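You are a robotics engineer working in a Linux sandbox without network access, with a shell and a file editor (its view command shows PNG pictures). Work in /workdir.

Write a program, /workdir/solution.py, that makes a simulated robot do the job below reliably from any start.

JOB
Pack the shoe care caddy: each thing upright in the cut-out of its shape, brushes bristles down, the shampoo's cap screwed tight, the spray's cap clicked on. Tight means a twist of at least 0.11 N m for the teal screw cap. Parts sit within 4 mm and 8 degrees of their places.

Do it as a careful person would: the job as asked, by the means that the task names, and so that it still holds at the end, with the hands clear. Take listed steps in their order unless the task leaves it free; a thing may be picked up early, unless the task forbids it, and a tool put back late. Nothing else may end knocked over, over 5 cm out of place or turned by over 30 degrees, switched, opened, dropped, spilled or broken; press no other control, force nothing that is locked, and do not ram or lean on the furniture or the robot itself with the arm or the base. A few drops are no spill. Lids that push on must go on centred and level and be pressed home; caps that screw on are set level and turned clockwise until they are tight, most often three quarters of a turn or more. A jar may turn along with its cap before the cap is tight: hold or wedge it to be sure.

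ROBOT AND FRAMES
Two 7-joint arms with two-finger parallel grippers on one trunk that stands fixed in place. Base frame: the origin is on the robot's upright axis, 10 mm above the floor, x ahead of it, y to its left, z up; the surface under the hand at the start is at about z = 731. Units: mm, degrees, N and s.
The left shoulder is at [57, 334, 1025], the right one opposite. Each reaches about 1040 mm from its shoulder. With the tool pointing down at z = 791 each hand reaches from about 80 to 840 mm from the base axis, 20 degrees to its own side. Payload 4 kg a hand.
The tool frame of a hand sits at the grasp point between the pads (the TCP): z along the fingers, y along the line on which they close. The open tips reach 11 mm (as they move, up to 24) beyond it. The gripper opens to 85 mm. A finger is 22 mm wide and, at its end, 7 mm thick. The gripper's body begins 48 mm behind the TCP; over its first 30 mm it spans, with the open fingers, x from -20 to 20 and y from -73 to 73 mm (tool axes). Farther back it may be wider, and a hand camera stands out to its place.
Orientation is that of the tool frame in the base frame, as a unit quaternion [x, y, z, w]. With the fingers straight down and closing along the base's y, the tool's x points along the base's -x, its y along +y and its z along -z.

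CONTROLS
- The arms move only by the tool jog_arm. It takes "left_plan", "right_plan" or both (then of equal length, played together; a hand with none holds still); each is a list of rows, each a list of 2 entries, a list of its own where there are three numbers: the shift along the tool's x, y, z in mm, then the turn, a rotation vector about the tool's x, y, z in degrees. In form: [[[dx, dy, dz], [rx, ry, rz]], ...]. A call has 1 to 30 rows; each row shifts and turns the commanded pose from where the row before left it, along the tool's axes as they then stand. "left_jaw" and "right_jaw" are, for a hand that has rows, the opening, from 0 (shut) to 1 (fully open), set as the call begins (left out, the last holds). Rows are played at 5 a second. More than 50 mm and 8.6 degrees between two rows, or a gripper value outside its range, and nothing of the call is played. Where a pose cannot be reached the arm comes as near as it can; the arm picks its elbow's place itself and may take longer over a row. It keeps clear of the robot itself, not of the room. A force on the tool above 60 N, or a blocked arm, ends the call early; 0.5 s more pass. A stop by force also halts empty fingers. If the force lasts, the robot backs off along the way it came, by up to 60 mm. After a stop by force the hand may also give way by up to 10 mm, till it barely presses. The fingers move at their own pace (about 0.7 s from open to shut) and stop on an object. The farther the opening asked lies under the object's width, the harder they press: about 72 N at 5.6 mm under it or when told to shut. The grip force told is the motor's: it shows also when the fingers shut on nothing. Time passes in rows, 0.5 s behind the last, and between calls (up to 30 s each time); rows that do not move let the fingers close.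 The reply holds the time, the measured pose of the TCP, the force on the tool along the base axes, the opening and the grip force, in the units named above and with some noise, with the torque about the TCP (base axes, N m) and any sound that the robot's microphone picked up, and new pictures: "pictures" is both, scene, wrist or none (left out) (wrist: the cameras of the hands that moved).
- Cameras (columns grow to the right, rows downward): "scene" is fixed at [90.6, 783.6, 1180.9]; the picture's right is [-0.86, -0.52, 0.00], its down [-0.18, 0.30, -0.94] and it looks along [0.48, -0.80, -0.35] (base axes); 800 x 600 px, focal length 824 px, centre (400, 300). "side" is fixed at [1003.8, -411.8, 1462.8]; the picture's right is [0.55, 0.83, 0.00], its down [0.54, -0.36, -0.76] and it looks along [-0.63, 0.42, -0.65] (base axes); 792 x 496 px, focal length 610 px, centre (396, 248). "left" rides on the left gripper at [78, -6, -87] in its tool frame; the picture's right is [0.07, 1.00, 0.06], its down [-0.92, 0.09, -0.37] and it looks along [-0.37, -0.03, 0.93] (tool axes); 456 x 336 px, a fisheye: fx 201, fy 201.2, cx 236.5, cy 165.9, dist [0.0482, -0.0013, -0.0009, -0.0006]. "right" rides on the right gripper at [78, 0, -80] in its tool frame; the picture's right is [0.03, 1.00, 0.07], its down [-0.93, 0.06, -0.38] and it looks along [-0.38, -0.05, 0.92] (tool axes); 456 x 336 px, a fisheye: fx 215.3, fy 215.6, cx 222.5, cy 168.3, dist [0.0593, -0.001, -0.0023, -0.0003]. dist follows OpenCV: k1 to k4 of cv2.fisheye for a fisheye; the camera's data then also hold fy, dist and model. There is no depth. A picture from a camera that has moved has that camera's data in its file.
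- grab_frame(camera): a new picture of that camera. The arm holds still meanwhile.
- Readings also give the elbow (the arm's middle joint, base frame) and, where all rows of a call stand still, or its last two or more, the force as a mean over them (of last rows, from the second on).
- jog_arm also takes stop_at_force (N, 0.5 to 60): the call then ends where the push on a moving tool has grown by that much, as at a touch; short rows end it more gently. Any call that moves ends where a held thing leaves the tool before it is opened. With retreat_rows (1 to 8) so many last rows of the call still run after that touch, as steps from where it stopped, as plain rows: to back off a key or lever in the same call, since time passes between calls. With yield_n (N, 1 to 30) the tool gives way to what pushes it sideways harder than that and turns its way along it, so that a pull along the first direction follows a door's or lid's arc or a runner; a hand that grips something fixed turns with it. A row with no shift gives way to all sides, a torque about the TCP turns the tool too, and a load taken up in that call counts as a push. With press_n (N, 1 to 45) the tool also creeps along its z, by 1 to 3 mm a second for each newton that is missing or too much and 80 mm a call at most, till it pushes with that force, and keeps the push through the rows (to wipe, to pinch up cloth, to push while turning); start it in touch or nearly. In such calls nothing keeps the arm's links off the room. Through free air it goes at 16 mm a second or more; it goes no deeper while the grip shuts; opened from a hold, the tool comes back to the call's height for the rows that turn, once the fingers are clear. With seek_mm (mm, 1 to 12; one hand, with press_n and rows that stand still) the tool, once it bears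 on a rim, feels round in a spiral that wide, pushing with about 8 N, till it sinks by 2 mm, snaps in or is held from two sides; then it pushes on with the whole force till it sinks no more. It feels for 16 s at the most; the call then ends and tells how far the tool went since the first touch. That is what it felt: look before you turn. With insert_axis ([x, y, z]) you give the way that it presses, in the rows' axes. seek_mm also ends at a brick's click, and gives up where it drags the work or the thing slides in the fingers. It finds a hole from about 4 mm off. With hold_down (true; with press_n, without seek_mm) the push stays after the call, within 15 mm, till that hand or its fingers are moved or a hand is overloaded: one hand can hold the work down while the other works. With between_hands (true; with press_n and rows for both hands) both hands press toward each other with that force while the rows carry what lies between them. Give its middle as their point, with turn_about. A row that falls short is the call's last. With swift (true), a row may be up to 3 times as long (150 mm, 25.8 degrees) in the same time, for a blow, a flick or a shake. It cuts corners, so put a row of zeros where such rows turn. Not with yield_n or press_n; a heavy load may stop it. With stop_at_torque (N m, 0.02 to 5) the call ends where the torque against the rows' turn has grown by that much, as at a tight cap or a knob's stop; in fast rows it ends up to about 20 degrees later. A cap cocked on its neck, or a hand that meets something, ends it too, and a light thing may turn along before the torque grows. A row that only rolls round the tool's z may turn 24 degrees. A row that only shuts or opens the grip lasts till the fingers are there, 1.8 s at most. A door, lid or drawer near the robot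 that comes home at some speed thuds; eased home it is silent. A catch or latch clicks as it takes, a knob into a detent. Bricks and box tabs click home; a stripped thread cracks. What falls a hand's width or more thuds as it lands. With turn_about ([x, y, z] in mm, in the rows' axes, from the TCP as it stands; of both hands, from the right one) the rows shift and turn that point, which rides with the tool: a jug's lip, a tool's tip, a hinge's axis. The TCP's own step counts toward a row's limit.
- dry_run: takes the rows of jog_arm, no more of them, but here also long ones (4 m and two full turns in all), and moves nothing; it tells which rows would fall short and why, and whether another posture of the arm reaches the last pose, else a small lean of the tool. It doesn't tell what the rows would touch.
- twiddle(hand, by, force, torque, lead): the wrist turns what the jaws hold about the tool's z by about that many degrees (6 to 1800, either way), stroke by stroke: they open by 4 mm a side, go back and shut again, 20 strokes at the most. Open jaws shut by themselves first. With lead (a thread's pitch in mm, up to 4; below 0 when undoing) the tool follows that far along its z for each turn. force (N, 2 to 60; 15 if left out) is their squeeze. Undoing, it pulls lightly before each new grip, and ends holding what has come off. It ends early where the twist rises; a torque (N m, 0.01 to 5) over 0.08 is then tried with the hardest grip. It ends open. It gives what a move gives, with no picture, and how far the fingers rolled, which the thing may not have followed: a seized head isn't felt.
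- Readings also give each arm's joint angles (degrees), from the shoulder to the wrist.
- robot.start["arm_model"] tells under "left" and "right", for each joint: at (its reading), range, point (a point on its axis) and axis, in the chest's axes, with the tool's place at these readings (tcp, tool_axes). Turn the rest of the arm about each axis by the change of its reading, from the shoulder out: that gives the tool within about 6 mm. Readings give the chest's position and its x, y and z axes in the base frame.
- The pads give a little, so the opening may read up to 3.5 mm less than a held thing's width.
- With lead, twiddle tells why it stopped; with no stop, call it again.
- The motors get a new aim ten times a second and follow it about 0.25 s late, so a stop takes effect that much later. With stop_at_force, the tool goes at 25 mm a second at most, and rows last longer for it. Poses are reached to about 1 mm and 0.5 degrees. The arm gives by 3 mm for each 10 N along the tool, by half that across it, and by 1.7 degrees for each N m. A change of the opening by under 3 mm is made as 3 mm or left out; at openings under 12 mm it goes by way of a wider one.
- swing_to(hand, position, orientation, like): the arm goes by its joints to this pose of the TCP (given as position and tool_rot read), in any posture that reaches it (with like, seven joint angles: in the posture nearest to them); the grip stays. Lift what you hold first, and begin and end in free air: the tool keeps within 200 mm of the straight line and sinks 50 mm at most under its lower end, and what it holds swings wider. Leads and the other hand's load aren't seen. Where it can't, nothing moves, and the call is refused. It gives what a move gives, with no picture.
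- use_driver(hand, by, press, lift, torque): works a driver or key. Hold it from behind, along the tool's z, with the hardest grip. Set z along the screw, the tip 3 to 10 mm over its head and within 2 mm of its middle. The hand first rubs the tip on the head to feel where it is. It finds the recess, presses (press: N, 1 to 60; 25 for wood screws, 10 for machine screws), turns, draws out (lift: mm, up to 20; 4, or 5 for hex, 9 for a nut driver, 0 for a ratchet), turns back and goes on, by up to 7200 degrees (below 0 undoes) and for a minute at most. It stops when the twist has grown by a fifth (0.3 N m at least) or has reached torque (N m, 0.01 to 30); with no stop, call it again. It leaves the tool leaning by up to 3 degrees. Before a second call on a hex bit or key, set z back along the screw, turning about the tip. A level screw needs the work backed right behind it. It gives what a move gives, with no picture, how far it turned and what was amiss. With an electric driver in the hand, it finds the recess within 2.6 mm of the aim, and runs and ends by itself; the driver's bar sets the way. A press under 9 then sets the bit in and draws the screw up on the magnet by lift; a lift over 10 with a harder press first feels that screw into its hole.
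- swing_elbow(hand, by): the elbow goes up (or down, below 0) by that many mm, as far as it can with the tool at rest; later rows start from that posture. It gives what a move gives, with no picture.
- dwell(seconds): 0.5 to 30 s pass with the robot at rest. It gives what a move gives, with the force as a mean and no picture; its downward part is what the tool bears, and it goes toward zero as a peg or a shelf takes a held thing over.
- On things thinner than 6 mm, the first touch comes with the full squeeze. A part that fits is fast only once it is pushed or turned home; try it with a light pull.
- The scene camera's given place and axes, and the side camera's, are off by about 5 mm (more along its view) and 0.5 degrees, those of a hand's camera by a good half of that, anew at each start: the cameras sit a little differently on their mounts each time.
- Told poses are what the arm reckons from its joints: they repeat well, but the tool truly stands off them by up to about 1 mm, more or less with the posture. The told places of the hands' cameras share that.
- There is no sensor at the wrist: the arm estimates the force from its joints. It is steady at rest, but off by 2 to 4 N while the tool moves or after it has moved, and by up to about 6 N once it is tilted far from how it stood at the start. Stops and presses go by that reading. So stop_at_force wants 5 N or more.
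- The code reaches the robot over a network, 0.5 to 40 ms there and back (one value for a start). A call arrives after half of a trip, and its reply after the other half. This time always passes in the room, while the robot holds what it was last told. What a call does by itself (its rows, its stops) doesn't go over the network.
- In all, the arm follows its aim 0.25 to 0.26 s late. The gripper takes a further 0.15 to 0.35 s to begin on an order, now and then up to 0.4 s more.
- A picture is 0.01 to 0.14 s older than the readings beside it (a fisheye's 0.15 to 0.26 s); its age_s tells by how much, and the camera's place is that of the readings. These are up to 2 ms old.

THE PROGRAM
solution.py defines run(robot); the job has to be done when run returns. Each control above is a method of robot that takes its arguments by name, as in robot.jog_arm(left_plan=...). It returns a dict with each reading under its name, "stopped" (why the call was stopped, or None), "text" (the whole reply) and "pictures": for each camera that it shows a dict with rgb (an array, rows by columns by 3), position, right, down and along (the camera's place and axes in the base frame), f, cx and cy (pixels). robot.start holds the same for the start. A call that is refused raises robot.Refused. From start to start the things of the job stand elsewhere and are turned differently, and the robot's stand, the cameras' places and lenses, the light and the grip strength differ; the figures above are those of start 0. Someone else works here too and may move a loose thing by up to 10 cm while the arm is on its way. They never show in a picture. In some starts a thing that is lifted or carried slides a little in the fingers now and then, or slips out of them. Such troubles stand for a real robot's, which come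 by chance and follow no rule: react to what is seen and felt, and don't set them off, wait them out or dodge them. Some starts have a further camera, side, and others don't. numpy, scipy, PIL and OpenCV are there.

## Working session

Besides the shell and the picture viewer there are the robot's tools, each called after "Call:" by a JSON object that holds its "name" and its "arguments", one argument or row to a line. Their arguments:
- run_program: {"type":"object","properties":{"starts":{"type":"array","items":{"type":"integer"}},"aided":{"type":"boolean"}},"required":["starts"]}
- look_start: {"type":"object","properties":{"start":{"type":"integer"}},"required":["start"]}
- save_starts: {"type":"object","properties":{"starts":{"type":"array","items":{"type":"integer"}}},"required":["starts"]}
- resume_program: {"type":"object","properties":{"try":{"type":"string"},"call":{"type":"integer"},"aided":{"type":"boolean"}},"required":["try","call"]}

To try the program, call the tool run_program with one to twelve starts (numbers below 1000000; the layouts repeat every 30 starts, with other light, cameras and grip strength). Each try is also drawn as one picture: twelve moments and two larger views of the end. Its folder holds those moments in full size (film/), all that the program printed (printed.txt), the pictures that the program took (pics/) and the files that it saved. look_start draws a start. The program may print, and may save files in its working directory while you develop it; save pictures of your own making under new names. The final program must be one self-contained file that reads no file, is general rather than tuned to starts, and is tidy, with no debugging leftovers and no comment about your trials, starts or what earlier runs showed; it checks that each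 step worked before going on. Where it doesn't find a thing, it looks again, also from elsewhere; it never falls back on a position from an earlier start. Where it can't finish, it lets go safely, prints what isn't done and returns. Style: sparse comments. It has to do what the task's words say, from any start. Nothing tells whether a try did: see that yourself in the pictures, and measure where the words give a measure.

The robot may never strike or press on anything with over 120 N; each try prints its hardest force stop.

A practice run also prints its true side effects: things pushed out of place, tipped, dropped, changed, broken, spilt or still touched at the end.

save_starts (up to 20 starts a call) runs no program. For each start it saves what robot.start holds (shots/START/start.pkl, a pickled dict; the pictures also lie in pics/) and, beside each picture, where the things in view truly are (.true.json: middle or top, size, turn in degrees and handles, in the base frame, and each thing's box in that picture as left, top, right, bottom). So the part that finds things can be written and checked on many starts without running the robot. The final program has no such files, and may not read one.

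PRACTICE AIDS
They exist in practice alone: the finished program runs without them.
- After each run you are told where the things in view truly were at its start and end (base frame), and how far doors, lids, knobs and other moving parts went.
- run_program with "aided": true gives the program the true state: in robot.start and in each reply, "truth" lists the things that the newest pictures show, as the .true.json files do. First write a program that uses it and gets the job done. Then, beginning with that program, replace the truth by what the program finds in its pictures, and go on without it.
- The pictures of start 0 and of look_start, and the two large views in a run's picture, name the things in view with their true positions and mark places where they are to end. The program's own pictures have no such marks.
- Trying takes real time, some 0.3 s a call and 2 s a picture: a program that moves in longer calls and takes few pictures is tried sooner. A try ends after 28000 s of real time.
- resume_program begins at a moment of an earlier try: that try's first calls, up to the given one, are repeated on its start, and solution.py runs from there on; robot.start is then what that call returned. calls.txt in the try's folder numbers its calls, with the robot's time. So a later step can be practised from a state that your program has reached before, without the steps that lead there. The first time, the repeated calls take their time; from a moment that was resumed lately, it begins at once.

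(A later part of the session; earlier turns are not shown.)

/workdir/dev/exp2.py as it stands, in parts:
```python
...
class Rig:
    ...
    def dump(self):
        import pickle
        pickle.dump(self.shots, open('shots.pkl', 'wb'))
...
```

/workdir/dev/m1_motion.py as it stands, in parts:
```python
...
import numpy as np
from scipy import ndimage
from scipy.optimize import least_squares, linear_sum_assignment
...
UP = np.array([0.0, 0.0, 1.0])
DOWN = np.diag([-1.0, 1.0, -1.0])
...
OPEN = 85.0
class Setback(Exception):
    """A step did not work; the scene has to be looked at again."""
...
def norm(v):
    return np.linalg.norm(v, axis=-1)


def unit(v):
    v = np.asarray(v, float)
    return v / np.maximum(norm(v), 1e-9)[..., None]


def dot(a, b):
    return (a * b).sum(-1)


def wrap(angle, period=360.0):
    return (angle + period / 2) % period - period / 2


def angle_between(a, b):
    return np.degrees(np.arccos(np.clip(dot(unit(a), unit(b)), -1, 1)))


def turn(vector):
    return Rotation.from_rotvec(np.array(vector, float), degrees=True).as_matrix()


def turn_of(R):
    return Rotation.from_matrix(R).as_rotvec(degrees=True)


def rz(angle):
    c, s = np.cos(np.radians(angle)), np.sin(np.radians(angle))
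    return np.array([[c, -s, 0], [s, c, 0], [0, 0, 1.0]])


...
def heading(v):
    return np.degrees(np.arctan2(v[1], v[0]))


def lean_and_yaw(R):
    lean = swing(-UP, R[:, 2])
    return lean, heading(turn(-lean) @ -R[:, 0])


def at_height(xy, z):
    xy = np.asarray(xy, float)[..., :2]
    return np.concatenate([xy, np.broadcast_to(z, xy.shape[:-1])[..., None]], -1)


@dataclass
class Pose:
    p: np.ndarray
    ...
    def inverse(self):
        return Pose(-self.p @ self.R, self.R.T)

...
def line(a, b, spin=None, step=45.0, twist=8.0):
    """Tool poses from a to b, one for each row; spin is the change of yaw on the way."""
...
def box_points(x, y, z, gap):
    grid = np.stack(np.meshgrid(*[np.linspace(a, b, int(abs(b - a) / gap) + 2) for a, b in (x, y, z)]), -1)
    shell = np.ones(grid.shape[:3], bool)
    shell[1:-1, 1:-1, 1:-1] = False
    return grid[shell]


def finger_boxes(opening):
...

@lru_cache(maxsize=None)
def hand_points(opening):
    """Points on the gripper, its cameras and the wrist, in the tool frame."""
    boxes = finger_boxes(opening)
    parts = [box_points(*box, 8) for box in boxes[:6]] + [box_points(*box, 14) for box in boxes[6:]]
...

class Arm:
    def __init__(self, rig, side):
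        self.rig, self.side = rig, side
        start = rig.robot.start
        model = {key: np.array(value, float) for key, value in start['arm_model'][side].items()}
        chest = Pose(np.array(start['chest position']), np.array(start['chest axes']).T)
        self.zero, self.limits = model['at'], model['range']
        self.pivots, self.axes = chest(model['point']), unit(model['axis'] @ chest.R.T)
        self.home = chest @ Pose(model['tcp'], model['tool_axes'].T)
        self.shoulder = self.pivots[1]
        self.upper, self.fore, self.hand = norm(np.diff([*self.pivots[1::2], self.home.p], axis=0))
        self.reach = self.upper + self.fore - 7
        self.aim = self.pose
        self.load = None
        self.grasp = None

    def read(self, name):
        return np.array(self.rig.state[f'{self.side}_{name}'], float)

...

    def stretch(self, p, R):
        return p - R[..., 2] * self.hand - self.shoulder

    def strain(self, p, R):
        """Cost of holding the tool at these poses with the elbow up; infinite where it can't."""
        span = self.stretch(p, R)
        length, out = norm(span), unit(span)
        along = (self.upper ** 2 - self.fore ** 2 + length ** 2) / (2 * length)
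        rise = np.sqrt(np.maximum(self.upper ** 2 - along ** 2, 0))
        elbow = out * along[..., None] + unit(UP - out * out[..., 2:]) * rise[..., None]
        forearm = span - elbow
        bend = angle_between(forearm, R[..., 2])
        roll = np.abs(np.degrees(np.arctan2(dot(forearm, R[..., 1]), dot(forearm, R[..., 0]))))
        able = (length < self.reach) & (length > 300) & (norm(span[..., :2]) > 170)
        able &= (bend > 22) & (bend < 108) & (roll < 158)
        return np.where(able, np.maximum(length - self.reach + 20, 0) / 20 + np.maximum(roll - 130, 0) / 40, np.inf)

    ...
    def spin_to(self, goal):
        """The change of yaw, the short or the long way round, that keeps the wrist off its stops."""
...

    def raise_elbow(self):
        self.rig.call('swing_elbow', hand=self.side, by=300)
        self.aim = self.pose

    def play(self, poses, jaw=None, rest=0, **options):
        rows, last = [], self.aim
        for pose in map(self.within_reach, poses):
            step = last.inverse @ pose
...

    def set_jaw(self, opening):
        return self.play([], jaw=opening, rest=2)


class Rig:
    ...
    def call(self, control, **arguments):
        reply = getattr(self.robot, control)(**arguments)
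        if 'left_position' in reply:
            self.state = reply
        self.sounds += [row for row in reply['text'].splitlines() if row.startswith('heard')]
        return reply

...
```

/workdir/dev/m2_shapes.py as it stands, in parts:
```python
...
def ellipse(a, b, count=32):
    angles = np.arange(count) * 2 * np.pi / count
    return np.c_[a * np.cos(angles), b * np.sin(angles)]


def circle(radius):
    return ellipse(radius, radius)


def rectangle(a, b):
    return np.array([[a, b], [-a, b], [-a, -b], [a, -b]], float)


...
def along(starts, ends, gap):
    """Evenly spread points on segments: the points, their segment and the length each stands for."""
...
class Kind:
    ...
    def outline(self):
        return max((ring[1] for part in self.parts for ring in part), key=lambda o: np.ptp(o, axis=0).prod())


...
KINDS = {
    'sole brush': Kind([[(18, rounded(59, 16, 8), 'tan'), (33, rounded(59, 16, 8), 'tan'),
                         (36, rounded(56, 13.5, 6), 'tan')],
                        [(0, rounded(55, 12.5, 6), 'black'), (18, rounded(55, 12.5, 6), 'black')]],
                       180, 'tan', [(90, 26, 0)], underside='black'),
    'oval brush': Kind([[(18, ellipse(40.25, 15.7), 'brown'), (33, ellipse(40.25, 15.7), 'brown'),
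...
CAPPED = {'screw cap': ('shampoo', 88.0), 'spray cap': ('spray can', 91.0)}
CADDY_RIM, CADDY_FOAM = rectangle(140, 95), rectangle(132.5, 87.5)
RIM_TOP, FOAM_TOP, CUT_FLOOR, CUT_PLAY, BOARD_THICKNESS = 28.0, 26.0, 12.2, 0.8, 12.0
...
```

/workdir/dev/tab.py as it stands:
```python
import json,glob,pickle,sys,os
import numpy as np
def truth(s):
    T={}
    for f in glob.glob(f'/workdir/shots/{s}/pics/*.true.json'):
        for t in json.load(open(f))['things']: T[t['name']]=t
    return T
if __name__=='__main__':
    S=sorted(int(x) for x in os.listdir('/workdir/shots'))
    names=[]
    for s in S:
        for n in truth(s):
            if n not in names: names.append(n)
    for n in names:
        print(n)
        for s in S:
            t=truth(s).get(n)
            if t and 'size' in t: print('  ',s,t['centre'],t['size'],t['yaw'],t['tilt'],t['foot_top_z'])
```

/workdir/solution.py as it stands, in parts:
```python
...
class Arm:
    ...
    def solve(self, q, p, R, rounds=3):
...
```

View /workdir/viz/a.png

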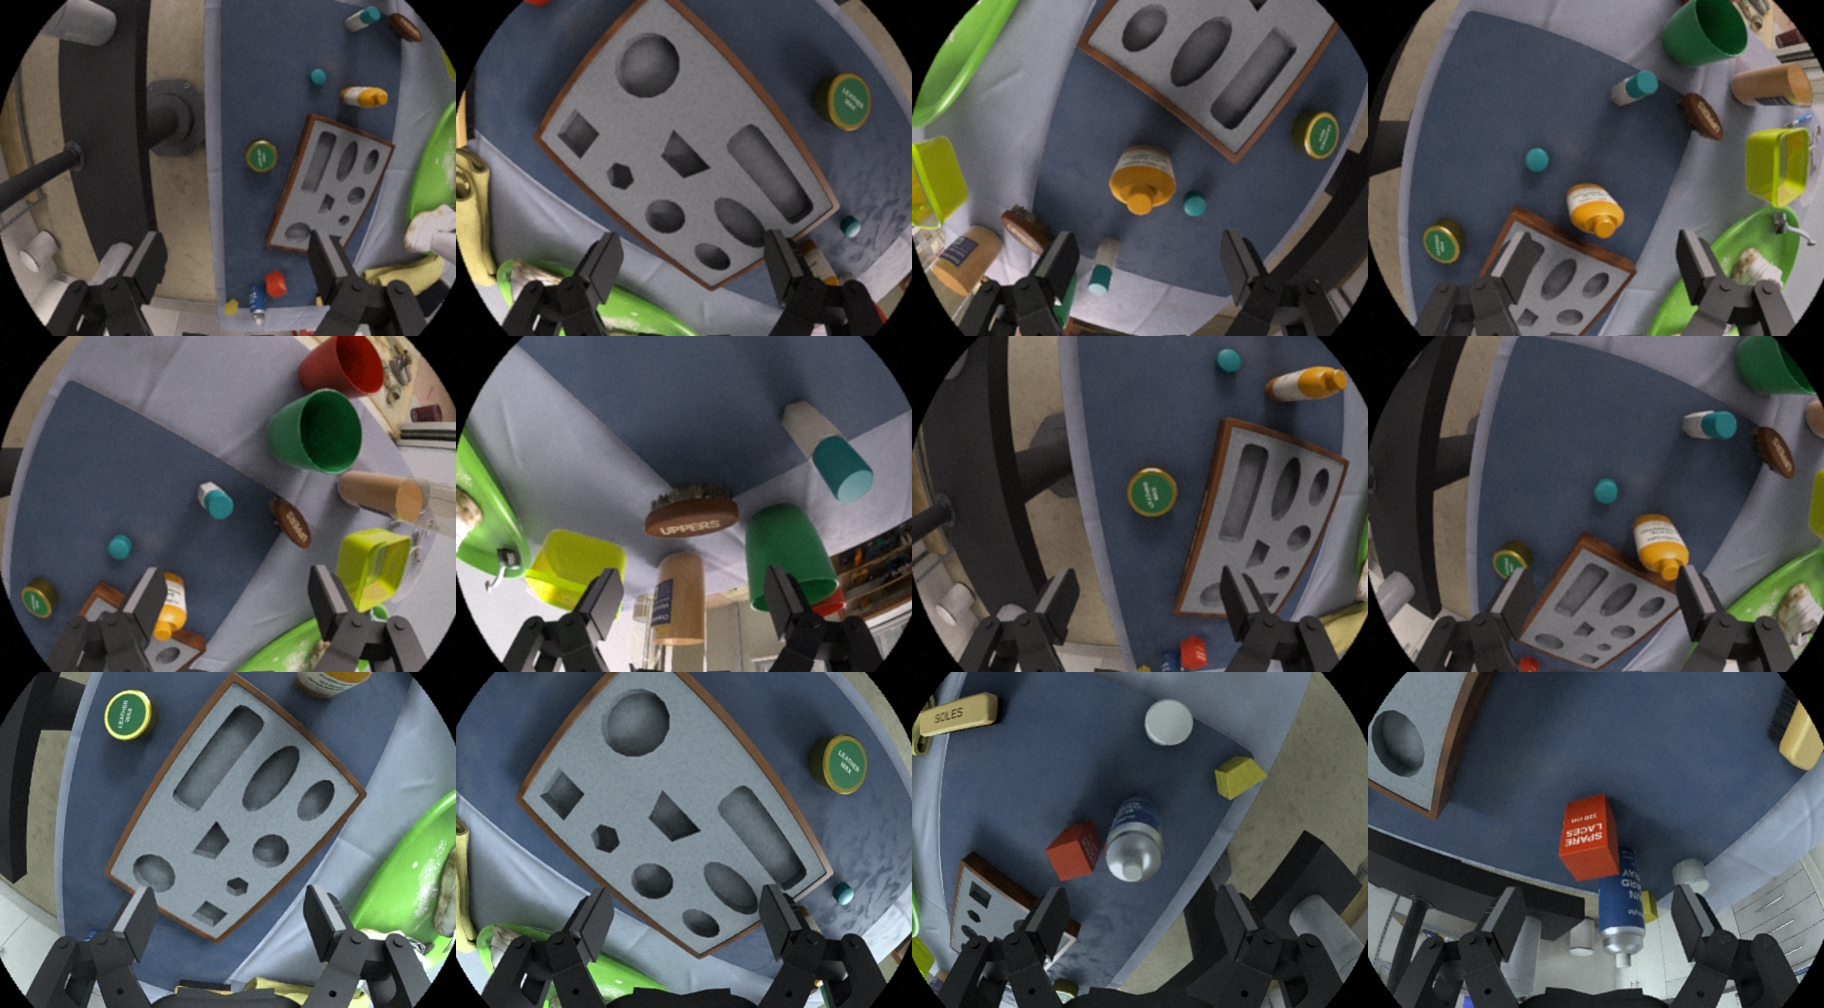

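```bash
cd /workdir && python -c "
import pickle,numpy as np,sys,os
sys.path.insert(0,'dev')
from tab import truth
for s in sorted(int(x) for x in os.listdir('shots')):
    st=pickle.load(open(f'shots/{s}/start.pkl','rb'));T=truth(s)
    c=T['shoe care caddy']
    b=T.get('care kit work board')
    print(s,np.round(st['left_position']),np.round(st['right_position']),'cad',np.round(c['centre'][:2]),c['foot_top_z'][0],round(c['yaw']), 'board',np.round(b['centre'][:2]) if b else None, round(c['size'][0]/280,3),list(st['pictures']))
"
```

```text
0 [ 461.  288. 1091.] [ 443. -124. 1085.] cad [548.  15.] 743.0 -77 board [507.  -3.] 1.029 ['scene', 'right', 'left', 'side']
1 [550. 293. 983.] [ 574. -205.  924.] cad [592. -13.] 667.0 31 board [516. -60.] 0.921 ['scene', 'right', 'left', 'side']
2 [ 516.  170. 1000.] [ 519. -353.  996.] cad [ 578. -120.] 696.0 -96 board [ 506. -126.] 0.957 ['scene', 'right', 'left', 'side']
3 [ 520.  158. 1037.] [ 478. -258. 1022.] cad [669. -21.] 760.0 -87 board [608. -23.] 1.029 ['scene', 'right', 'left', 'side']
4 [560. 459. 981.] [457. -49. 975.] cad [693.  20.] 700.0 101 board [597.  33.] 0.946 ['scene', 'right', 'left', 'side']
5 [ 514.  328. 1070.] [ 375.  -34. 1056.] cad [639. -22.] 776.0 -85 board [587. -17.] 1.068 ['scene', 'right', 'left', 'side']
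6 [ 516.  355. 1013.] [ 518. -164. 1019.] cad [562.  41.] 754.0 11 board [530.  56.] 1.029 ['scene', 'right', 'left', 'side']
7 [539. 319. 967.] [ 529. -125.  990.] cad [648.  25.] 690.0 97 board [579.  69.] 0.932 ['scene', 'right', 'left', 'side']
8 [530. 335. 932.] [ 508. -194. 1027.] cad [698. -73.] 683.0 -97 board [645. -57.] 0.925 ['scene', 'right', 'left', 'side']
9 [ 443.  124. 1053.] [ 493. -229. 1053.] cad [ 648. -210.] 779.0 82 board [ 573. -156.] 1.064 ['scene', 'right', 'left', 'side']
10 [ 507.  196. 1002.] [ 492. -232. 1022.] cad [576. -78.] 720.0 -89 board [512. -73.] 0.971 ['scene', 'right', 'left', 'side']
11 [ 429.  166. 1062.] [ 485. -247. 1049.] cad [675.  21.] 709.0 -71 board [568. -39.] 0.971 ['scene', 'right', 'left', 'side']
12 [ 542.   30. 1094.] [ 472. -413. 1109.] cad [ 684. -152.] 777.0 -88 board [ 617. -141.] 1.05 ['scene', 'right', 'left', 'side']
13 [532. 334. 983.] [ 507. -196.  995.] cad [575. -17.] 695.0 -86 board [528. -28.] 0.943 ['scene', 'right', 'left', 'side']
14 [ 424.  177. 1106.] [ 499. -214. 1026.] cad [568. -74.] 755.0 -76 board [510. -96.] 1.029 ['scene', 'right', 'left', 'side']
15 [ 471.  270. 1013.] [ 432. -158. 1066.] cad [639. -36.] 767.0 -73 board [580. -28.] 1.05 ['scene', 'right', 'left', 'side']
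16 [ 462.  286. 1017.] [ 499. -213. 1031.] cad [704. -34.] 704.0 -103 board [648. -50.] 0.957 ['scene', 'right', 'left', 'side']
17 [ 390.  670. 1003.] [ 442. -126. 1082.] cad [685.  20.] 757.0 178 board [596.  -8.] 1.039 ['scene', 'right', 'left', 'side']
18 [ 492.  231. 1047.] [ 425. -175. 1074.] cad [551.  -3.] 776.0 104 board [459.   4.] 1.054 ['scene', 'right', 'left', 'side']
19 [ 452.   83. 1050.] [ 498. -450. 1070.] cad [ 581. -143.] 715.0 22 board [ 501. -106.] 0.971 ['scene', 'right', 'left', 'side']
20 [ 361.  106. 1144.] [ 482. -252. 1061.] cad [607. -27.] 795.0 -100 board [566. -49.] 1.079 ['scene', 'right', 'left', 'side']
21 [ 450.   95. 1050.] [ 490. -235. 1015.] cad [697. -68.] 753.0 95 board [ 590. -116.] 1.036 ['scene', 'right', 'left', 'side']
22 [519. 161. 990.] [ 554. -443. 1008.] cad [ 652. -199.] 675.0 -82 board [ 611. -206.] 0.921 ['scene', 'right', 'left', 'side']
23 [ 506.  198. 1019.] [ 511. -186.  964.] cad [676. -27.] 711.0 -88 board [633. -15.] 0.975 ['scene', 'right', 'left', 'side']
24 [ 426.  338. 1066.] [ 444. -119. 1056.] cad [546.  -5.] 714.0 -83 board [504.  -7.] 0.971 ['scene', 'right', 'left', 'side']
25 [ 499.  214. 1028.] [ 500. -213. 1050.] cad [ 616. -112.] 695.0 69 board [ 509. -107.] 0.964 ['scene', 'right', 'left', 'side']
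26 [ 472.  270. 1062.] [ 506. -198. 1046.] cad [606.  -1.] 768.0 -80 board [555. -10.] 1.054 ['scene', 'right', 'left', 'side']
27 [ 540.   61. 1106.] [ 461. -287. 1084.] cad [ 553. -106.] 774.0 -82 board [493. -88.] 1.054 ['scene', 'right', 'left', 'side']
28 [ 437.  142. 1105.] [ 424. -178. 1100.] cad [528. -15.] 762.0 -88 board [475. -10.] 1.032 ['scene', 'right', 'left', 'side']
29 [518. 356. 977.] [ 456.  -61. 1011.] cad [704.  35.] 697.0 89 board [637.  12.] 0.961 ['scene', 'right', 'left', 'side']
30 [526. 394. 998.] [ 455.  -70. 1055.] cad [548.  15.] 743.0 -77 board [507.  -4.] 1.029 ['scene', 'right', 'left', 'side']
31 [556. 290. 984.] [ 569. -263.  959.] cad [592. -13.] 667.0 31 board None 0.921 ['scene', 'right', 'left', 'side']
36 [ 450.  304. 1042.] [ 454.  -68. 1105.] cad [562.  41.] 754.0 11 board [530.  56.] 1.029 ['scene', 'right', 'left', 'side']
40 [495. 225. 989.] [ 481. -252. 1044.] cad [576. -78.] 720.0 -89 board [512. -73.] 0.971 ['scene', 'right', 'left', 'side']
41 [ 495.  224. 1049.] [ 479. -257. 1033.] cad [675.  21.] 709.0 -71 board [568. -39.] 0.971 ['scene', 'right', 'left', 'side']
49 [537.  80. 970.] [ 555. -482.  985.] cad [ 581. -145.] 714.0 22 board [ 502. -108.] 0.971 ['scene', 'right', 'left', 'side']
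61 [542. 313. 928.] [ 513. -177. 1000.] cad [592. -13.] 667.0 31 board [516. -60.] 0.921 ['scene', 'right', 'left', 'side']
79 [529. 125. 977.] [ 460. -289. 1044.] cad [ 581. -145.] 714.0 22 board [ 502. -108.] 0.971 ['scene', 'right', 'left', 'side']
1000 [540. 249. 994.] [ 502. -208. 1041.] cad [576. -78.] 720.0 -89 board [512. -73.] 0.971 ['scene', 'right', 'left', 'side']
54321 [ 446.  116. 1098.] [ 450. -304. 1053.] cad [697. -68.] 753.0 95 board [ 590. -116.] 1.036 ['scene', 'right', 'left', 'side']
```

```bash
cd /workdir && python - <<'EOF'
import re
s=open('dev/m2_shapes.py').read()
s=s[:s.index('\n\n@lru_cache(maxsize=None)\ndef finger_shape')]
open('dev/m2_shapes.py','w').write(s)
EOF
cat > dev/m3_vision.py <<'EOF'


# ---------------------------------------------------------------- pictures

def told_pose(picture):
    axes = np.array([picture['right'], picture['down'], picture['along']]).T
    return Pose(np.array(picture['position'], float), Rotation.from_matrix(axes).as_matrix())


class Camera:
    """A hand camera, with its true seat on the bracket (fix) and the colour that it gives grey foam."""

    def __init__(self, mount):
        self.mount = mount
        self.fix = Pose(np.zeros(3), np.eye(3))
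        self.grey = np.full(3, 0.5, np.float32)


class View:
    def __init__(self, camera, picture, tool, opening):
        self.camera, self.picture, self.tool, self.opening = camera, picture, tool, opening
        self.told = told_pose(picture)
        self.offset = np.zeros(3)

    @property
    def pose(self):
        return self.told @ self.camera.fix + self.offset

    @cached_property
    def rgb(self):
        return self.picture['rgb'].astype(np.float32) / 255

    @cached_property
    def light(self):
        return cv2.GaussianBlur(self.rgb ** 2.2, (0, 0), 0.5)

    @cached_property
    def open_view(self):
        """1 where the picture shows the room, 0 on the fingers and outside the lens."""
        mask = np.zeros(self.rgb.shape[:2], np.float32)
        cv2.fillConvexPoly(mask, self.project(self.pose(at_height(circle(1.7), 1))).astype(np.int32), 1)
        for box in finger_boxes(self.opening):
            corners = self.project(self.tool(box_points(*box, 15)))
            cv2.fillConvexPoly(mask, cv2.convexHull(corners.round().astype(np.int32)), 0)
        return cv2.erode(mask, np.ones((7, 7)), borderValue=0)

    def project(self, points):
        lens, local = self.picture, self.pose.inverse(points)
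        radius = np.hypot(local[..., 0], local[..., 1]) + 1e-9
        angle = np.arctan2(radius, local[..., 2])
        gain = angle * np.polyval([*lens['dist'][::-1], 1], np.minimum(angle, 1.3) ** 2) / radius
        return local[..., :2] * gain[..., None] * [lens['f'], lens['fy']] + [lens['cx'], lens['cy']]

    def sees(self, points, others=()):
        seen = sample(self.open_view, self.project(points)) > 0.5
        for other in others:
            seen &= ~other.hides(self.pose.p, points)
        return seen

    def profiles(self, points, across, reach):
        """Pixels on short lines across edges, their offsets in px, and the mm that a pixel spans."""
        pixels = self.project(points)
        step = self.project(points + across) - pixels
        offsets = np.arange(-reach - 2, reach + 2.1, 0.5)
        return pixels[:, None] + unit(step)[:, None] * offsets[:, None], offsets, 1 / norm(step)


def sample(image, pixels):
    flat = pixels.reshape(-1, 2).astype(np.float32)
    padded = np.concatenate([flat, np.zeros((256 - len(flat) % 256, 2), np.float32)])
    values = cv2.remap(image, padded.reshape(-1, 256, 2), None, cv2.INTER_LINEAR)
    return values.reshape(-1, *image.shape[2:])[:len(flat)].reshape(pixels.shape[:-1] + image.shape[2:])


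def slope(profiles):
    return 2 * ndimage.gaussian_filter1d(profiles, 1.2, axis=1, order=1, mode='nearest')


def best_peak(strength, merit, offsets):
    """For each profile, the offset and the merit of the best among the peaks of strength."""
    left, middle, right = strength[:, 3:-5], strength[:, 4:-4], strength[:, 5:-3]
    merit = np.where((middle > left) & (middle >= right), merit[:, 4:-4], 0)
    best = np.arange(len(merit)), merit.argmax(1)
    shift = (right - left)[best] / np.maximum(2 * middle - left - right, 1e-9)[best] / 4
    return offsets[4:-4][best[1]] + np.clip(shift, -0.25, 0.25), np.maximum(merit[best], 0)


def rigid_rows(points, across, about):
    """How far points move along `across` for a shift in mm and a turn in degrees."""
    return np.c_[across, np.radians(np.cross(points - about, across))]


def robust_step(rows, misses, weights, spreads, prior, prior_miss):
    """Least squares step that discounts misses far beyond their spread."""
    step = np.zeros(rows.shape[1])
    for loosen in (3, 2, 1, 1):
        trust = weights / spreads ** 2 / (1 + ((rows @ step - misses) / spreads / loosen) ** 2) ** 1.5
        step = np.linalg.solve(rows.T * trust @ rows + prior.T @ prior, rows.T * trust @ misses + prior.T @ prior_miss)
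    return step


class Plan:
    """A level grid on which pictures are laid flat, to look for outlines in them."""

    def __init__(self, frame, cells, size):
        axes = [(np.arange(count) - count // 2) * size for count in cells]
        self.size, self.grid = size, np.stack(np.meshgrid(*axes, indexing='ij'), -1)
        self.points = frame(at_height(self.grid, 0))

    def edges(self, view, image, contrast):
        """The direction in which the image rises, as complex numbers of length up to 1."""
        flat = sample(image, view.project(self.points))
        rise = [ndimage.gaussian_filter(flat, 1.0, order=order) for order in ((1, 0), (0, 1))]
        rise = (rise[0] + 1j * rise[1]) * view.sees(self.points)
        return rise / np.hypot(np.abs(rise), contrast)

    def match(self, edges, outline, yaws, scales=(1.0,)):
        """Score, place, yaw and scale at which the edges best point out of the outline."""
        spectrum, found = fft.fft2(edges.astype(np.complex64)), []
        points, normals = rim_points(outline, self.size / 2)
        for yaw, scale in product(yaws, scales):
            R, kernel = rz(yaw)[:2, :2], np.zeros(edges.shape, np.complex64)
            np.add.at(kernel, tuple(np.round(R @ points.T * scale / self.size).astype(int)), normals @ R.T @ [1, 1j])
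            score = fft.ifft2(spectrum * fft.fft2(kernel).conj()).real / len(points)
            found.append((score.max(), self.grid.reshape(-1, 2)[score.argmax()], yaw, scale))
        return max(found, key=lambda entry: entry[0])


# ---------------------------------------------------------------- caddy

def redness(view):
    return (view.rgb[..., 0] - view.rgb[..., 2]) / (view.rgb.sum(2) + 0.15)


def sight_caddy(view, height, yaws, scales):
    """The foam in its wooden rim as one picture shows it, taken to lie at that height."""
    frame = Pose(at_height(view.tool.p, height), np.eye(3))
    plan = Plan(frame, (256, 256), 4.0)
    score, place, yaw, scale = plan.match(plan.edges(view, redness(view), 0.015), CADDY_FOAM, yaws, scales)
    return score, frame(at_height(place, 0)), yaw, scale


class Caddy:
    """The pose is that of the middle of the foam's top; cut-outs are nominal (x, y, yaw) in it."""

    def __init__(self, pose, scale):
        self.pose, self.scale, self.cutouts = pose, scale, {}

    @property
    def foot(self):
        return self.pose.p[2] - FOAM_TOP * self.scale

    def seat(self, name):
        x, y, yaw = self.cutouts[name]
        return self.pose @ Pose(np.array([x, y, CUT_FLOOR - FOAM_TOP]) * self.scale, rz(yaw))

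    def find_cutouts(self, views):
        plan = Plan(Pose(self.pose.p, self.pose.R * self.scale), (256, 168), 1.0)
        edges = sum(plan.edges(view, np.log(view.rgb.mean(2) + 0.03), 0.02) for view in views)
        edges = edges / np.maximum(sum(view.sees(plan.points) for view in views), 1)
        scores = []
        for name in KINDS.keys() - CAPPED.keys():
            kind = KINDS[name]
            score, place, yaw, _ = plan.match(edges, grown(kind.outline, CUT_PLAY), range(0, kind.symmetry or 1, 15))
            self.cutouts[name] = np.array([*place, yaw], float)
            scores.append(score)
        return min(scores)

    def trace(self, view, name, reach, others):
        """Where the picture shows the edge of a cut-out, or (name None) of the foam."""
        if name is None:
            points, normals = rim_points(CADDY_FOAM, 5.0)
            frame, tint = self.pose, np.array([0.5, -0.5, -1.0], np.float32)
        else:
            points, normals = rim_points(grown(KINDS[name].outline, CUT_PLAY), 3.0)
            frame, tint = self.seat(name), np.full(3, 1 / 3, np.float32)
        points = at_height(frame(at_height(points, 0) * self.scale), self.pose.p[2])
        normals = at_height(normals, 0) @ frame.R.T
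        if name is None:
            points[dot(normals, points - view.pose.p) < 0, 2] += (RIM_TOP - FOAM_TOP) * self.scale
        across = unit(np.cross(np.cross(normals, UP), points - view.pose.p))
        pixels, offsets, span = view.profiles(points, across, reach)
        light = sample(view.light, pixels)
        strength = slope(light @ tint)
        offset, merit = best_peak(strength, strength / (light.mean((1, 2))[:, None] + 0.003), offsets)
        weights = np.clip(merit / 0.25 - 0.15, 0, 1) * view.sees(points, others)
        return points, across, offset * span, weights, span

    def calibrate(self, views, reaches):
        """Fits the caddy, its cut-outs and the seats of the cameras to the pictures together."""
        cameras = list(dict.fromkeys(view.camera for view in views))
        sizes = {'caddy': 5, **dict.fromkeys(self.cutouts, 2), **dict.fromkeys(cameras, 6), **dict.fromkeys(views, 3)}
        ends = np.cumsum(list(sizes.values()))
        part = {key: slice(end - size, end) for (key, size), end in zip(sizes.items(), ends)}
        for reach in reaches:
            found = []
            for view, name in product(views, [None, *self.cutouts]):
                points, across, misses, weights, span = self.trace(view, name, reach, ())
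                rows = np.zeros((len(points), ends[-1]))
                rows[:, :4] = rigid_rows(points, across, self.pose.p)[:, [0, 1, 2, 5]]
                rows[:, 4] = dot(across, points - self.pose.p) / 100
                if name:
                    rows[:, part[name]] = across @ self.pose.R[:, :2] * self.scale
                rows[:, part[view.camera]] = -rigid_rows(view.pose.inverse(points), across @ view.pose.R, 0)
                rows[:, part[view]] = -across
                found.append((rows, misses, weights, span * max(0.3, reach / 5)))
            stiffness, strayed = np.full(ends[-1], 0.05), np.zeros(ends[-1])
            for camera in cameras:
                stiffness[part[camera]] = [1, 1, 0.7, 10, 10, 10]
                strayed[part[camera]] = [*camera.fix.p, *turn_of(camera.fix.R)]
            for view in views:
                stiffness[part[view]], strayed[part[view]] = 10, view.offset
            rows, misses, weights, spreads = map(np.concatenate, zip(*found))
            step = robust_step(rows, misses, weights, spreads, np.diag(stiffness), -stiffness * strayed)
            self.pose = Pose(self.pose.p + step[:3], rz(step[3]) @ self.pose.R)
            self.scale *= 1 + step[4] / 100
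            for name, cutout in self.cutouts.items():
                cutout[:2] += step[part[name]]
            for camera in cameras:
                camera.fix = camera.fix @ Pose(step[part[camera]][:3], turn(step[part[camera]][3:]))
            for view in views:
                view.offset = view.offset + step[part[view]]
        return weights[np.abs(misses) < 2 * spreads].sum() / max(weights.sum(), 100)
EOF
python - <<'EOF'
s=open('/workdir/dev/m2_shapes.py').read()
s=s.replace('''@dataclass
class Kind:''','''def rim_points(outline, gap):
    """Points along an outline and its outward normals there."""
    ends = np.roll(outline, -1, 0)
    points, index, _ = along(outline, ends, gap)
    return points, (unit(ends - outline)[:, ::-1] * [1, -1])[index]


def grown(outline, margin):
    after = unit(np.roll(outline, -1, 0) - outline)[:, ::-1] * [1, -1]
    before = np.roll(after, 1, 0)
    return outline + margin * (before + after) / (1 + dot(before, after))[:, None]


@dataclass
class Kind:''')
open('/workdir/dev/m2_shapes.py','w').write(s)
s=open('/workdir/dev/m1_motion.py').read()
s=s.replace('from scipy import ndimage','from scipy import fft, ndimage')
open('/workdir/dev/m1_motion.py','w').write(s)
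EOF
cat > dev/build.py <<'EOF'
import sys,glob
parts=sorted(glob.glob('/workdir/dev/m[0-9]_*.py'))
src=''.join(open(p).read() for p in parts)
open('/workdir/dev/sol.py','w').write(src)
if len(sys.argv)>1:
    tail='' if sys.argv[1]=='final' else open(sys.argv[1]).read()
    open('/workdir/solution.py','w').write(src+tail)
    print('solution.py',(src+tail).count('\n'),'lines')
EOF
python dev/build.py && cat > dev/t_sight.py <<'EOF'
import sys,pickle,os,time; sys.path.insert(0,'/workdir/dev')
from sol import *
from tab import truth
np.set_printoptions(suppress=True,precision=2,linewidth=200)
for s in sorted(int(x) for x in os.listdir('shots')):
    st=pickle.load(open(f'shots/{s}/start.pkl','rb'));c=truth(s)['shoe care caddy'];sc=c['size'][0]/280
    out=[]
    for side in ('left','right'):
        tool=Pose(np.array(st[side+'_position']),Rotation.from_quat(st[side+'_tool_rot']).as_matrix())
        v=View(Camera(None),st['pictures'][side],tool,85)
        t=time.time()
        score,p,yaw,k=sight_caddy(v,c['foot_top_z'][1]-2,range(0,180,3),1.04**np.arange(-7,8))
        out+=['%.2f'%score,(p[:2]-c['centre'][:2]).round(),round(wrap(yaw-c['yaw'],180)),'%.2f'%(k/sc),'|']
    print(s,*out,'%.1fs'%(time.time()-t))
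EOF
python dev/t_sight.py
```

```text
0 0.84 [ 1. -7.] -1 0.97 | 0.84 [ 3. -3.] -1 0.97 | 0.5s
1 0.95 [2. 2.] -1 0.96 | 0.78 [ 2. -8.] -1 0.96 | 0.5s
2 0.90 [-2.  6.] 0 0.97 | 0.74 [-7. -1.] 0 0.97 | 0.5s
3 0.73 [ 3. -1.] 0 0.97 | 0.62 [1. 3.] -3 1.01 | 0.5s
4 0.62 [-1.  7.] 1 0.98 | 0.68 [-4. -5.] 1 0.98 | 0.5s
5 0.80 [-1. -2.] 1 0.97 | 0.79 [-4. -4.] 1 0.97 | 0.5s
6 0.89 [-2. -6.] 1 0.97 | 0.82 [ 8. -6.] 1 0.97 | 0.5s
7 0.80 [-1.  2.] -1 0.95 | 0.79 [1. 2.] -1 0.99 | 0.5s
8 0.66 [-4. -0.] 1 0.96 | 0.75 [-6. -1.] 1 0.96 | 0.5s
9 0.66 [-1. -6.] -1 0.98 | 0.78 [-3.  1.] -1 0.98 | 0.6s
10 0.90 [-1. -2.] 2 0.95 | 0.89 [-0. -6.] -1 0.95 | 0.5s
11 0.66 [-2.  5.] -1 0.95 | 0.65 [-2.  0.] -1 0.99 | 0.5s
12 0.78 [-2.  2.] 1 0.99 | 0.59 [-0. -5.] 1 0.99 | 0.5s
13 0.89 [-3. -5.] -1 0.98 | 0.86 [-4. -7.] -1 0.94 | 0.5s
14 0.82 [ 0. -5.] 1 1.01 | 0.86 [-5. -0.] 1 0.97 | 0.5s
15 0.55 [-180.  266.] -11 0.95 | 0.76 [-7. -2.] 1 0.99 | 0.5s
16 0.57 [-2. -8.] 1 0.97 | 0.72 [-9. -7.] 1 0.97 | 0.5s
17 0.58 [-247.  518.] -88 0.79 | 0.69 [-3.  2.] 2 1.00 | 0.5s
18 0.88 [  1. -10.] 1 1.03 | 0.82 [-6. -4.] 1 0.95 | 0.5s
19 0.71 [-1.  2.] -1 0.95 | 0.74 [-6. -7.] -1 0.95 | 0.5s
20 0.73 [-2. -3.] 1 1.00 | 0.78 [-5. -0.] 1 1.00 | 0.5s
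21 0.71 [-7.  3.] 1 0.97 | 0.71 [6. 5.] 1 1.00 | 0.5s
22 0.91 [-5.  4.] 1 0.96 | 0.83 [ 2. -4.] 1 0.96 | 0.5s
23 0.75 [-2.  2.] 1 0.95 | 0.69 [7. 0.] -2 0.99 | 0.5s
24 0.85 [-0. -1.] -1 0.99 | 0.85 [ 2. -2.] 2 0.99 | 0.5s
25 0.88 [-5. -2.] 0 0.96 | 0.79 [ 0. -1.] 0 1.00 | 0.5s
26 0.79 [-6. -1.] -1 0.95 | 0.79 [-4. -1.] -1 0.99 | 0.5s
27 0.88 [-5. -1.] 1 0.99 | 0.78 [-4. -5.] 1 0.99 | 0.5s
28 0.90 [ 1. -3.] 1 0.97 | 0.87 [-8. -7.] 1 0.97 | 0.5s
29 0.72 [-6.  1.] 1 0.96 | 0.68 [-172.  -48.] 1 0.79 | 0.5s
30 0.70 [-2.  3.] -1 0.97 | 0.86 [ 3. -1.] -1 0.97 | 0.5s
31 0.90 [-8. -0.] -1 0.96 | 0.84 [  1. -10.] -1 0.96 | 0.5s
36 0.76 [-4. -5.] 1 1.01 | 0.85 [-4. -1.] 1 0.97 | 0.5s
40 0.87 [-5.  3.] -1 0.95 | 0.85 [-3.  2.] -1 0.99 | 0.5s
41 0.76 [0. 3.] 2 0.99 | 0.65 [-8. -2.] -1 0.99 | 0.5s
49 0.81 [ 0. -3.] -1 0.99 | 0.74 [-10.   7.] -1 0.99 | 0.5s
61 0.91 [-6.  2.] -1 0.96 | 0.80 [-3. -4.] -1 0.96 | 0.5s
79 0.86 [ 0. -2.] -1 0.95 | 0.80 [-1. -0.] -1 0.95 | 0.5s
1000 0.83 [-4. -1.] -1 0.99 | 0.88 [-2.  2.] -1 0.95 | 0.5s
54321 0.72 [-7. -4.] -2 0.97 | 0.64 [-3.  4.] 1 1.00 | 0.5s
```

```bash
cd /workdir && python - <<'EOF'
s=open('dev/m3_vision.py').read()
s=s.replace('''    def match(self, edges, outline, yaws, scales=(1.0,)):
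        """Score, place, yaw and scale at which the edges best point out of the outline."""
        spectrum, found = fft.fft2(edges.astype(np.complex64)), []
        points, normals = rim_points(outline, self.size / 2)
''','''    def match(self, edges, outlines, yaws, scales=(1.0,)):
        """Score, place, yaw and scale at which the edges best point to the right of the outlines."""
        spectrum, found = fft.fft2(edges.astype(np.complex64)), []
        points, normals = map(np.concatenate, zip(*[rim_points(outline, self.size / 2) for outline in outlines]))
''')
s=s.replace('''    score, place, yaw, scale = plan.match(plan.edges(view, redness(view), 0.015), CADDY_FOAM, yaws, scales)
''','''    outlines = [grown(CADDY_FOAM, -2), grown(CADDY_RIM, 4)[::-1]]
    score, place, yaw, scale = plan.match(plan.edges(view, redness(view), 0.015), outlines, yaws, scales)
''')
s=s.replace("plan.match(edges, grown(kind.outline, CUT_PLAY), range","plan.match(edges, [grown(kind.outline, CUT_PLAY)], range")
open('dev/m3_vision.py','w').write(s)
EOF
python dev/build.py && python dev/t_sight.py
```

```text
0 0.89 [ 1. -7.] -1 1.01 | 0.88 [-1. -3.] -1 1.01 | 0.5s
1 0.89 [-2.  6.] -1 1.00 | 0.79 [ 2. -4.] -1 0.96 | 0.5s
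2 0.89 [-2.  6.] 0 0.97 | 0.79 [-7. -5.] 0 1.00 | 0.5s
3 0.76 [-1. -5.] 0 1.01 | 0.60 [-3. -1.] 0 1.01 | 0.5s
4 0.59 [-1. 15.] 1 0.98 | 0.70 [-4. -1.] 1 1.02 | 0.5s
5 0.76 [-1.  2.] 1 1.01 | 0.72 [-4. -4.] 1 1.01 | 0.5s
6 0.77 [-2. -2.] 1 1.01 | 0.82 [ 8. -6.] 1 0.97 | 0.5s
7 0.80 [-1.  6.] -1 0.99 | 0.83 [1. 2.] -1 0.99 | 0.5s
8 0.57 [-4.  4.] 1 1.00 | 0.76 [-6. -1.] 1 1.00 | 0.5s
9 0.58 [-5. -2.] 2 1.02 | 0.74 [-3.  1.] -1 0.98 | 0.5s
10 0.84 [-1. -2.] -1 0.99 | 0.84 [-0. -6.] -1 0.95 | 0.5s
11 0.69 [-2.  1.] 2 0.99 | 0.67 [-2.  0.] -1 0.99 | 0.5s
12 0.82 [-2.  2.] 1 0.99 | 0.59 [-4. -5.] 1 0.99 | 0.6s
13 0.85 [-3. -1.] -1 1.02 | 0.92 [-4. -7.] -1 0.98 | 0.5s
14 0.86 [ 0. -5.] 1 1.01 | 0.85 [-5. -0.] 1 0.97 | 0.5s
15 0.51 [-4.  6.] 1 1.03 | 0.77 [-7. -2.] 1 0.99 | 0.5s
16 0.54 [-2. -4.] 1 1.00 | 0.72 [-9. -7.] 1 0.97 | 0.5s
17 0.44 [-247.  518.] -88 0.79 | 0.69 [-3. -2.] -1 1.00 | 0.6s
18 0.88 [  1. -10.] 1 1.03 | 0.82 [-6. -4.] 1 0.99 | 0.6s
19 0.73 [-1.  2.] -1 0.99 | 0.79 [-6. -7.] -1 0.99 | 0.6s
20 0.74 [-2. -3.] 1 1.00 | 0.78 [-5. -0.] 1 1.00 | 0.6s
21 0.72 [-7. -1.] 1 1.00 | 0.68 [2. 5.] 1 1.00 | 0.5s
22 0.90 [-5.  8.] 1 1.00 | 0.83 [ 2. -4.] -2 1.00 | 0.6s
23 0.78 [-2.  2.] 1 0.99 | 0.68 [3. 0.] 1 1.03 | 0.6s
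24 0.81 [-0.  3.] -1 0.99 | 0.88 [ 2. -2.] -1 0.99 | 0.5s
25 0.89 [-9. -2.] 0 1.00 | 0.85 [ 0. -1.] 0 1.00 | 0.6s
26 0.76 [-6. -1.] -1 0.99 | 0.76 [-4. -1.] -1 0.99 | 0.6s
27 0.91 [-5. -1.] 1 0.99 | 0.83 [-4. -5.] 1 0.99 | 0.6s
28 0.90 [ 1. -3.] 1 1.01 | 0.87 [-8. -7.] 1 0.97 | 0.5s
29 0.70 [-6.  1.] 1 1.00 | 0.68 [-4. -0.] 1 1.00 | 0.5s
30 0.65 [-2.  3.] -1 1.01 | 0.88 [-1. -1.] -1 1.01 | 0.5s
31 0.87 [-8.  4.] -1 1.00 | 0.85 [ 1. -6.] -1 0.96 | 0.5s
36 0.73 [-4. -5.] -2 1.01 | 0.85 [-4. -1.] 1 1.01 | 0.5s
40 0.83 [-5.  3.] -1 0.99 | 0.90 [-3.  2.] -1 0.99 | 0.5s
41 0.74 [0. 3.] -1 0.99 | 0.67 [-8. -2.] -1 0.99 | 0.5s
49 0.78 [ 0. -3.] -1 1.03 | 0.75 [-10.   7.] 2 1.03 | 0.5s
61 0.82 [-10.   6.] -1 1.00 | 0.78 [-3. -4.] -1 0.96 | 0.5s
79 0.83 [-4.  2.] -1 0.99 | 0.83 [-1. -0.] -1 0.99 | 0.5s
1000 0.76 [-4.  3.] -1 0.99 | 0.91 [-2.  2.] -1 0.99 | 0.5s
54321 0.75 [-7. -4.] 1 1.00 | 0.65 [-7.  4.] 1 1.00 | 0.5s
```

```bash
cd /workdir && python - <<'EOF'
s=open('dev/m1_motion.py').read()
s=s.replace('''    def strain(self, p, R):
        """Cost of holding the tool at these poses with the elbow up; infinite where it can't."""
        span = self.stretch(p, R)
        length, out = norm(span), unit(span)
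        along = (self.upper ** 2 - self.fore ** 2 + length ** 2) / (2 * length)
        rise = np.sqrt(np.maximum(self.upper ** 2 - along ** 2, 0))
        elbow = out * along[..., None] + unit(UP - out * out[..., 2:]) * rise[..., None]
        forearm = span - elbow
''','''    def top_elbow(self, span):
        length, out = norm(span), unit(span)
        run = (self.upper ** 2 - self.fore ** 2 + length ** 2) / (2 * length)
        rise = np.sqrt(np.maximum(self.upper ** 2 - run ** 2, 0))
        return out * run[..., None] + unit(UP - out * out[..., 2:]) * rise[..., None]

    def strain(self, p, R):
        """Cost of holding the tool at these poses with the elbow up; infinite where it can't."""
        span = self.stretch(p, R)
        length, forearm = norm(span), span - self.top_elbow(span)
''')
s=s.replace('''    def raise_elbow(self):
        self.rig.call('swing_elbow', hand=self.side, by=300)
        self.aim = self.pose
''','''    def raise_elbow(self):
        top = self.shoulder + self.top_elbow(self.stretch(self.aim.p, self.aim.R))
        sag = top[2] - self.read('elbow')[2]
        if sag > 20:
            self.rig.call('swing_elbow', hand=self.side, by=float(min(sag, 300)))
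            self.aim = self.pose
''')
s=s.replace('''    def set_jaw(self, opening):''','''    def travel(self, goal, height, jaw=None):
        """Goes up to that height, across, and down to the goal."""
        self.raise_elbow()
        start, end = [Pose(at_height(pose.p, max(pose.p[2], height)), pose.R) for pose in (self.aim, goal)]
        spin, _ = self.spin_to(end)
        return self.play(line(self.aim, start) + line(start, end, spin) + line(end, goal), jaw, rest=1)

    def set_jaw(self, opening):''')
s=s.replace('''        self.load = None
        self.grasp = None
''','''        self.camera = Camera(self.pose.inverse @ told_pose(start['pictures'][side]))
        self.load = None
        self.grasp = None
''')
s=s.replace('''    def stretch(self, p, R):''','''    def look(self):
        picture = self.rig.call('grab_frame', camera=self.side)['pictures'][self.side]
        return View(self.camera, picture, self.pose, self.opening)

    def stretch(self, p, R):''')
open('dev/m1_motion.py','w').write(s)
EOF
cat > dev/m6_task.py <<'EOF'


# ---------------------------------------------------------------- the job

VIEW_TURNS = np.array([turn(at_height(lean, 0)) @ rz(yaw) @ DOWN for yaw in range(0, 360, 30)
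                       for lean in [(0, 0), *ellipse(15, 15, 8), *ellipse(30, 30, 8)]])
VIEW_SPOTS = unit([(x, y, 1) for x in (-0.5, 0, 0.5) for y in (-0.4, -0.2, 0)])


class Job:
    def __init__(self, robot):
        self.rig = Rig(robot)
        self.arms = self.rig.arms
        self.caddy = self.board = None
        self.ceiling = max(arm.pose.p[2] for arm in self.arms) - 100
        self.views = []

    # ------------------------------------------------------------ looking

    def rest_pose(self, arm):
        side = np.sign(arm.shoulder[1])
        return Pose(np.array([330, side * 520, self.ceiling + 130]), rz(side * 90) @ DOWN)

    def park(self, arm):
        if norm(arm.aim.p[:2] - self.rest_pose(arm).p[:2]) > 20:
            arm.travel(self.rest_pose(arm), self.ceiling + 30)

    def look_at(self, arm, target, distance, wish):
        """Takes a picture of the target from the free pose that best meets the wish(eyes, turns)."""
        mount = arm.camera.mount
        R = np.repeat(VIEW_TURNS, len(VIEW_SPOTS), 0)
        spots = np.tile(VIEW_SPOTS, (len(VIEW_TURNS), 1))
        eyes = target - distance * np.einsum('nij,nj->ni', R, spots @ mount.R.T)
        p = eyes - R @ mount.p
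        hand = p[:, None] + np.einsum('nij,kj->nki', R, hand_outline())
        lift = np.maximum(self.ceiling - hand[..., 2].min(1), 0)
        p, eyes = p + lift[:, None] * UP, eyes + lift[:, None] * UP
        overhang = (np.abs(self.board.inverse(hand)[..., :2]) - BOARD[0] * self.caddy.scale).max((1, 2))
        cost = (arm.strain(p, R) + wish(eyes, R) + lift / 25 + np.maximum(overhang - 20, 0) ** 2 / 1500
                + turn_between(R, arm.aim.R) / 150 + angle_between(spots, [0, -0.2, 1]) / 60)
        best = cost.argmin()
        self.park(self.rig.other(arm))
        arm.travel(Pose(p[best], R[best]), self.ceiling + 30, OPEN)
        self.views.append(arm.look())
        return self.views[-1]

    def find_caddy(self):
        arm, sightings = self.arms[1], []
        self.park(self.rig.other(arm))
        for x, y, rise in ((520, -230, 0), (520, 60, 0), (520, -90, 70), (400, -350, 70), (400, 200, 70)):
            arm.travel(Pose(np.array([x, y, self.ceiling + 120 + rise]), turn([0, -10, 0]) @ DOWN), self.ceiling)
            view = arm.look()
            self.views.append(view)
            score, place, yaw, scale = sight_caddy(view, self.ceiling - 190, range(0, 180, 3), 1.04 ** np.arange(-8, 9))
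            eye, ray = view.pose.p, place - view.pose.p
            for other_eye, other_ray, other_yaw in sightings:
                shares, miss, *_ = np.linalg.lstsq(np.c_[ray, -other_ray], other_eye - eye, rcond=None)
                if score > 0.5 and miss.sum() < 20 ** 2 and abs(wrap(yaw - other_yaw, 180)) < 7:
                    self.caddy = Caddy(Pose(eye + shares[0] * ray, rz(yaw)), scale * shares[0])
                    if self.caddy.calibrate(self.views, (8, 6, 4, 3, 2)) > 0.6 and 0.8 < self.caddy.scale < 1.2:
                        self.ceiling = self.caddy.foot + 155 * self.caddy.scale
                        return
            sightings.append((eye, ray, yaw))
        raise Setback('the caddy was not found')

    def find_board(self):
        frame = Pose(at_height(self.caddy.pose.p, self.caddy.foot), np.eye(3))
        plan = Plan(frame, (192, 256), 5.0)
        edges = plan.mean_edges(self.views, 0.03)
        _, place, yaw, _ = plan.match(edges, [BOARD * self.caddy.scale], range(180))
        self.board = Pose(frame(at_height(place, 0)), rz(yaw))

    def survey(self):
        self.find_caddy()
        self.find_board()
        for arm in self.arms[::-1]:
            side = np.sign(arm.shoulder[1])
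            ahead = rz(heading(self.caddy.pose.p - arm.shoulder))
            for yaw, lean in ((0, (0, -15)), (90, (-25, -15)), (270, (25, -15)), (180, (0, 0))):
                wanted = turn(ahead @ at_height(lean, 0)) @ rz(side * yaw) @ DOWN
                self.look_at(arm, self.caddy.pose.p, 250, lambda eyes, R: turn_between(R, wanted) / 15)
            for along_board, across_board in ((0.4, -0.6), (0.85, -0.5), (0.85, 0.6), (0.35, 0.6)):
                spot = self.board(np.array([*BOARD[0] * (side * along_board, across_board), 0]) * self.caddy.scale)
                middle = self.board(np.array([*BOARD[0] * (side * 0.6, 0), 0]) * self.caddy.scale)
                self.look_at(arm, (spot + middle) / 2, 300, lambda eyes, R: norm(eyes - spot - 300 * UP) / 40)
        self.caddy.calibrate(self.views, (8, 6, 4, 3, 2))
        print('cutouts', self.caddy.find_cutouts(self.views))
        print('inliers', self.caddy.calibrate(self.views, (3, 2, 2, 1.5)))
EOF
python - <<'EOF'
s=open('/workdir/dev/m1_motion.py').read()
s=s.replace('''def rz(angle):''','''def turn_between(A, B):
    return np.degrees(np.arccos(np.clip(((A * B).sum((-1, -2)) - 1) / 2, -1, 1)))


def rz(angle):''')
s=s.replace('''class Arm:''','''@lru_cache(maxsize=None)
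def hand_outline():
    points = hand_points(OPEN)[hand_points(OPEN)[:, 2] > -170]
    return points[ConvexHull(points).vertices]


class Arm:''')
open('/workdir/dev/m1_motion.py','w').write(s)
s=open('/workdir/dev/m2_shapes.py').read()
s=s.replace("CADDY_RIM, CADDY_FOAM = rectangle(140, 95), rectangle(132.5, 87.5)","BOARD, CADDY_RIM, CADDY_FOAM = rectangle(390, 175), rectangle(140, 95), rectangle(132.5, 87.5)")
open('/workdir/dev/m2_shapes.py','w').write(s)
s=open('/workdir/dev/m3_vision.py').read()
s=s.replace('''    def match(self, edges''','''    def mean_edges(self, views, contrast):
        total = sum(self.edges(view, np.log(view.rgb.mean(2) + 0.03), contrast) for view in views)
        return total / np.maximum(sum(view.sees(self.points) for view in views), 1)

    def match(self, edges''')
s=s.replace('''        edges = sum(plan.edges(view, np.log(view.rgb.mean(2) + 0.03), 0.02) for view in views)
        edges = edges / np.maximum(sum(view.sees(plan.points) for view in views), 1)
        scores = []
        for name in KINDS.keys() - CAPPED.keys():
''','''        edges, scores = plan.mean_edges(views, 0.02), []
        for name in sorted(KINDS.keys() - CAPPED.keys()):
''')
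open('/workdir/dev/m3_vision.py','w').write(s)
EOF
cat > dev/tail_rec.py <<'EOF'


# ---- dev recorder
import pickle as _pk, traceback as _tb, time as _time
np.set_printoptions(suppress=True, precision=2, linewidth=200)
_REC, _TRUTH = [], {}
_call = Rig.call
def _rcall(self, control, **a):
    r = _call(self, control, **a)
    _TRUTH.update({t['name']: t for t in r.get('truth') or []})
    if control == 'grab_frame':
        side = a['camera']
        if side in ('left', 'right'):
            arm = self.arms[side == 'right']
            _REC.append(dict(side=side, pic=r['pictures'][side], tool=(arm.pose.p, arm.pose.R), opening=arm.opening, truth=dict(_TRUTH)))
    else:
        side = a.get('hand') or ('left' if 'left_plan' in a else 'right')
        arm = self.arms[side == 'right']
        extra = [l for l in r['text'].split('\n') if not l.startswith(('left_', 'right_', 'chest', 'time_s', 'left joints', 'right joints'))]
        lean, yaw = lean_and_yaw(arm.pose.R)
        print('   ', control, side, len(a.get(side + '_plan', ())), arm.pose.p, 'yaw %.0f' % yaw, lean[:2].round(), 'q', arm.read('joint angles').round(), 'elb', arm.read('elbow').round(), 't', r['time_s'], extra)
    return r
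Rig.call = _rcall
def run(robot):
    _TRUTH.update({t['name']: t for t in robot.start.get('truth') or []})
    job = Job(robot)
    try:
        job.survey()
        c = _TRUTH['shoe care caddy']
        print('caddy err', job.caddy.pose.p[:2] - c['centre'][:2], job.caddy.foot - c['foot_top_z'][0], job.caddy.scale - c['size'][0] / 280, wrap(heading(job.caddy.pose.R[:, 0]) - c['yaw'], 180))
        print(job.caddy.cutouts)
    except Exception:
        _tb.print_exc(file=__import__('sys').stdout)
    _pk.dump(_REC, open('rec.pkl', 'wb'))
    print(' ' * 3000)
EOF
python dev/build.py dev/tail_rec.py
```

```text
solution.py 838 lines
```

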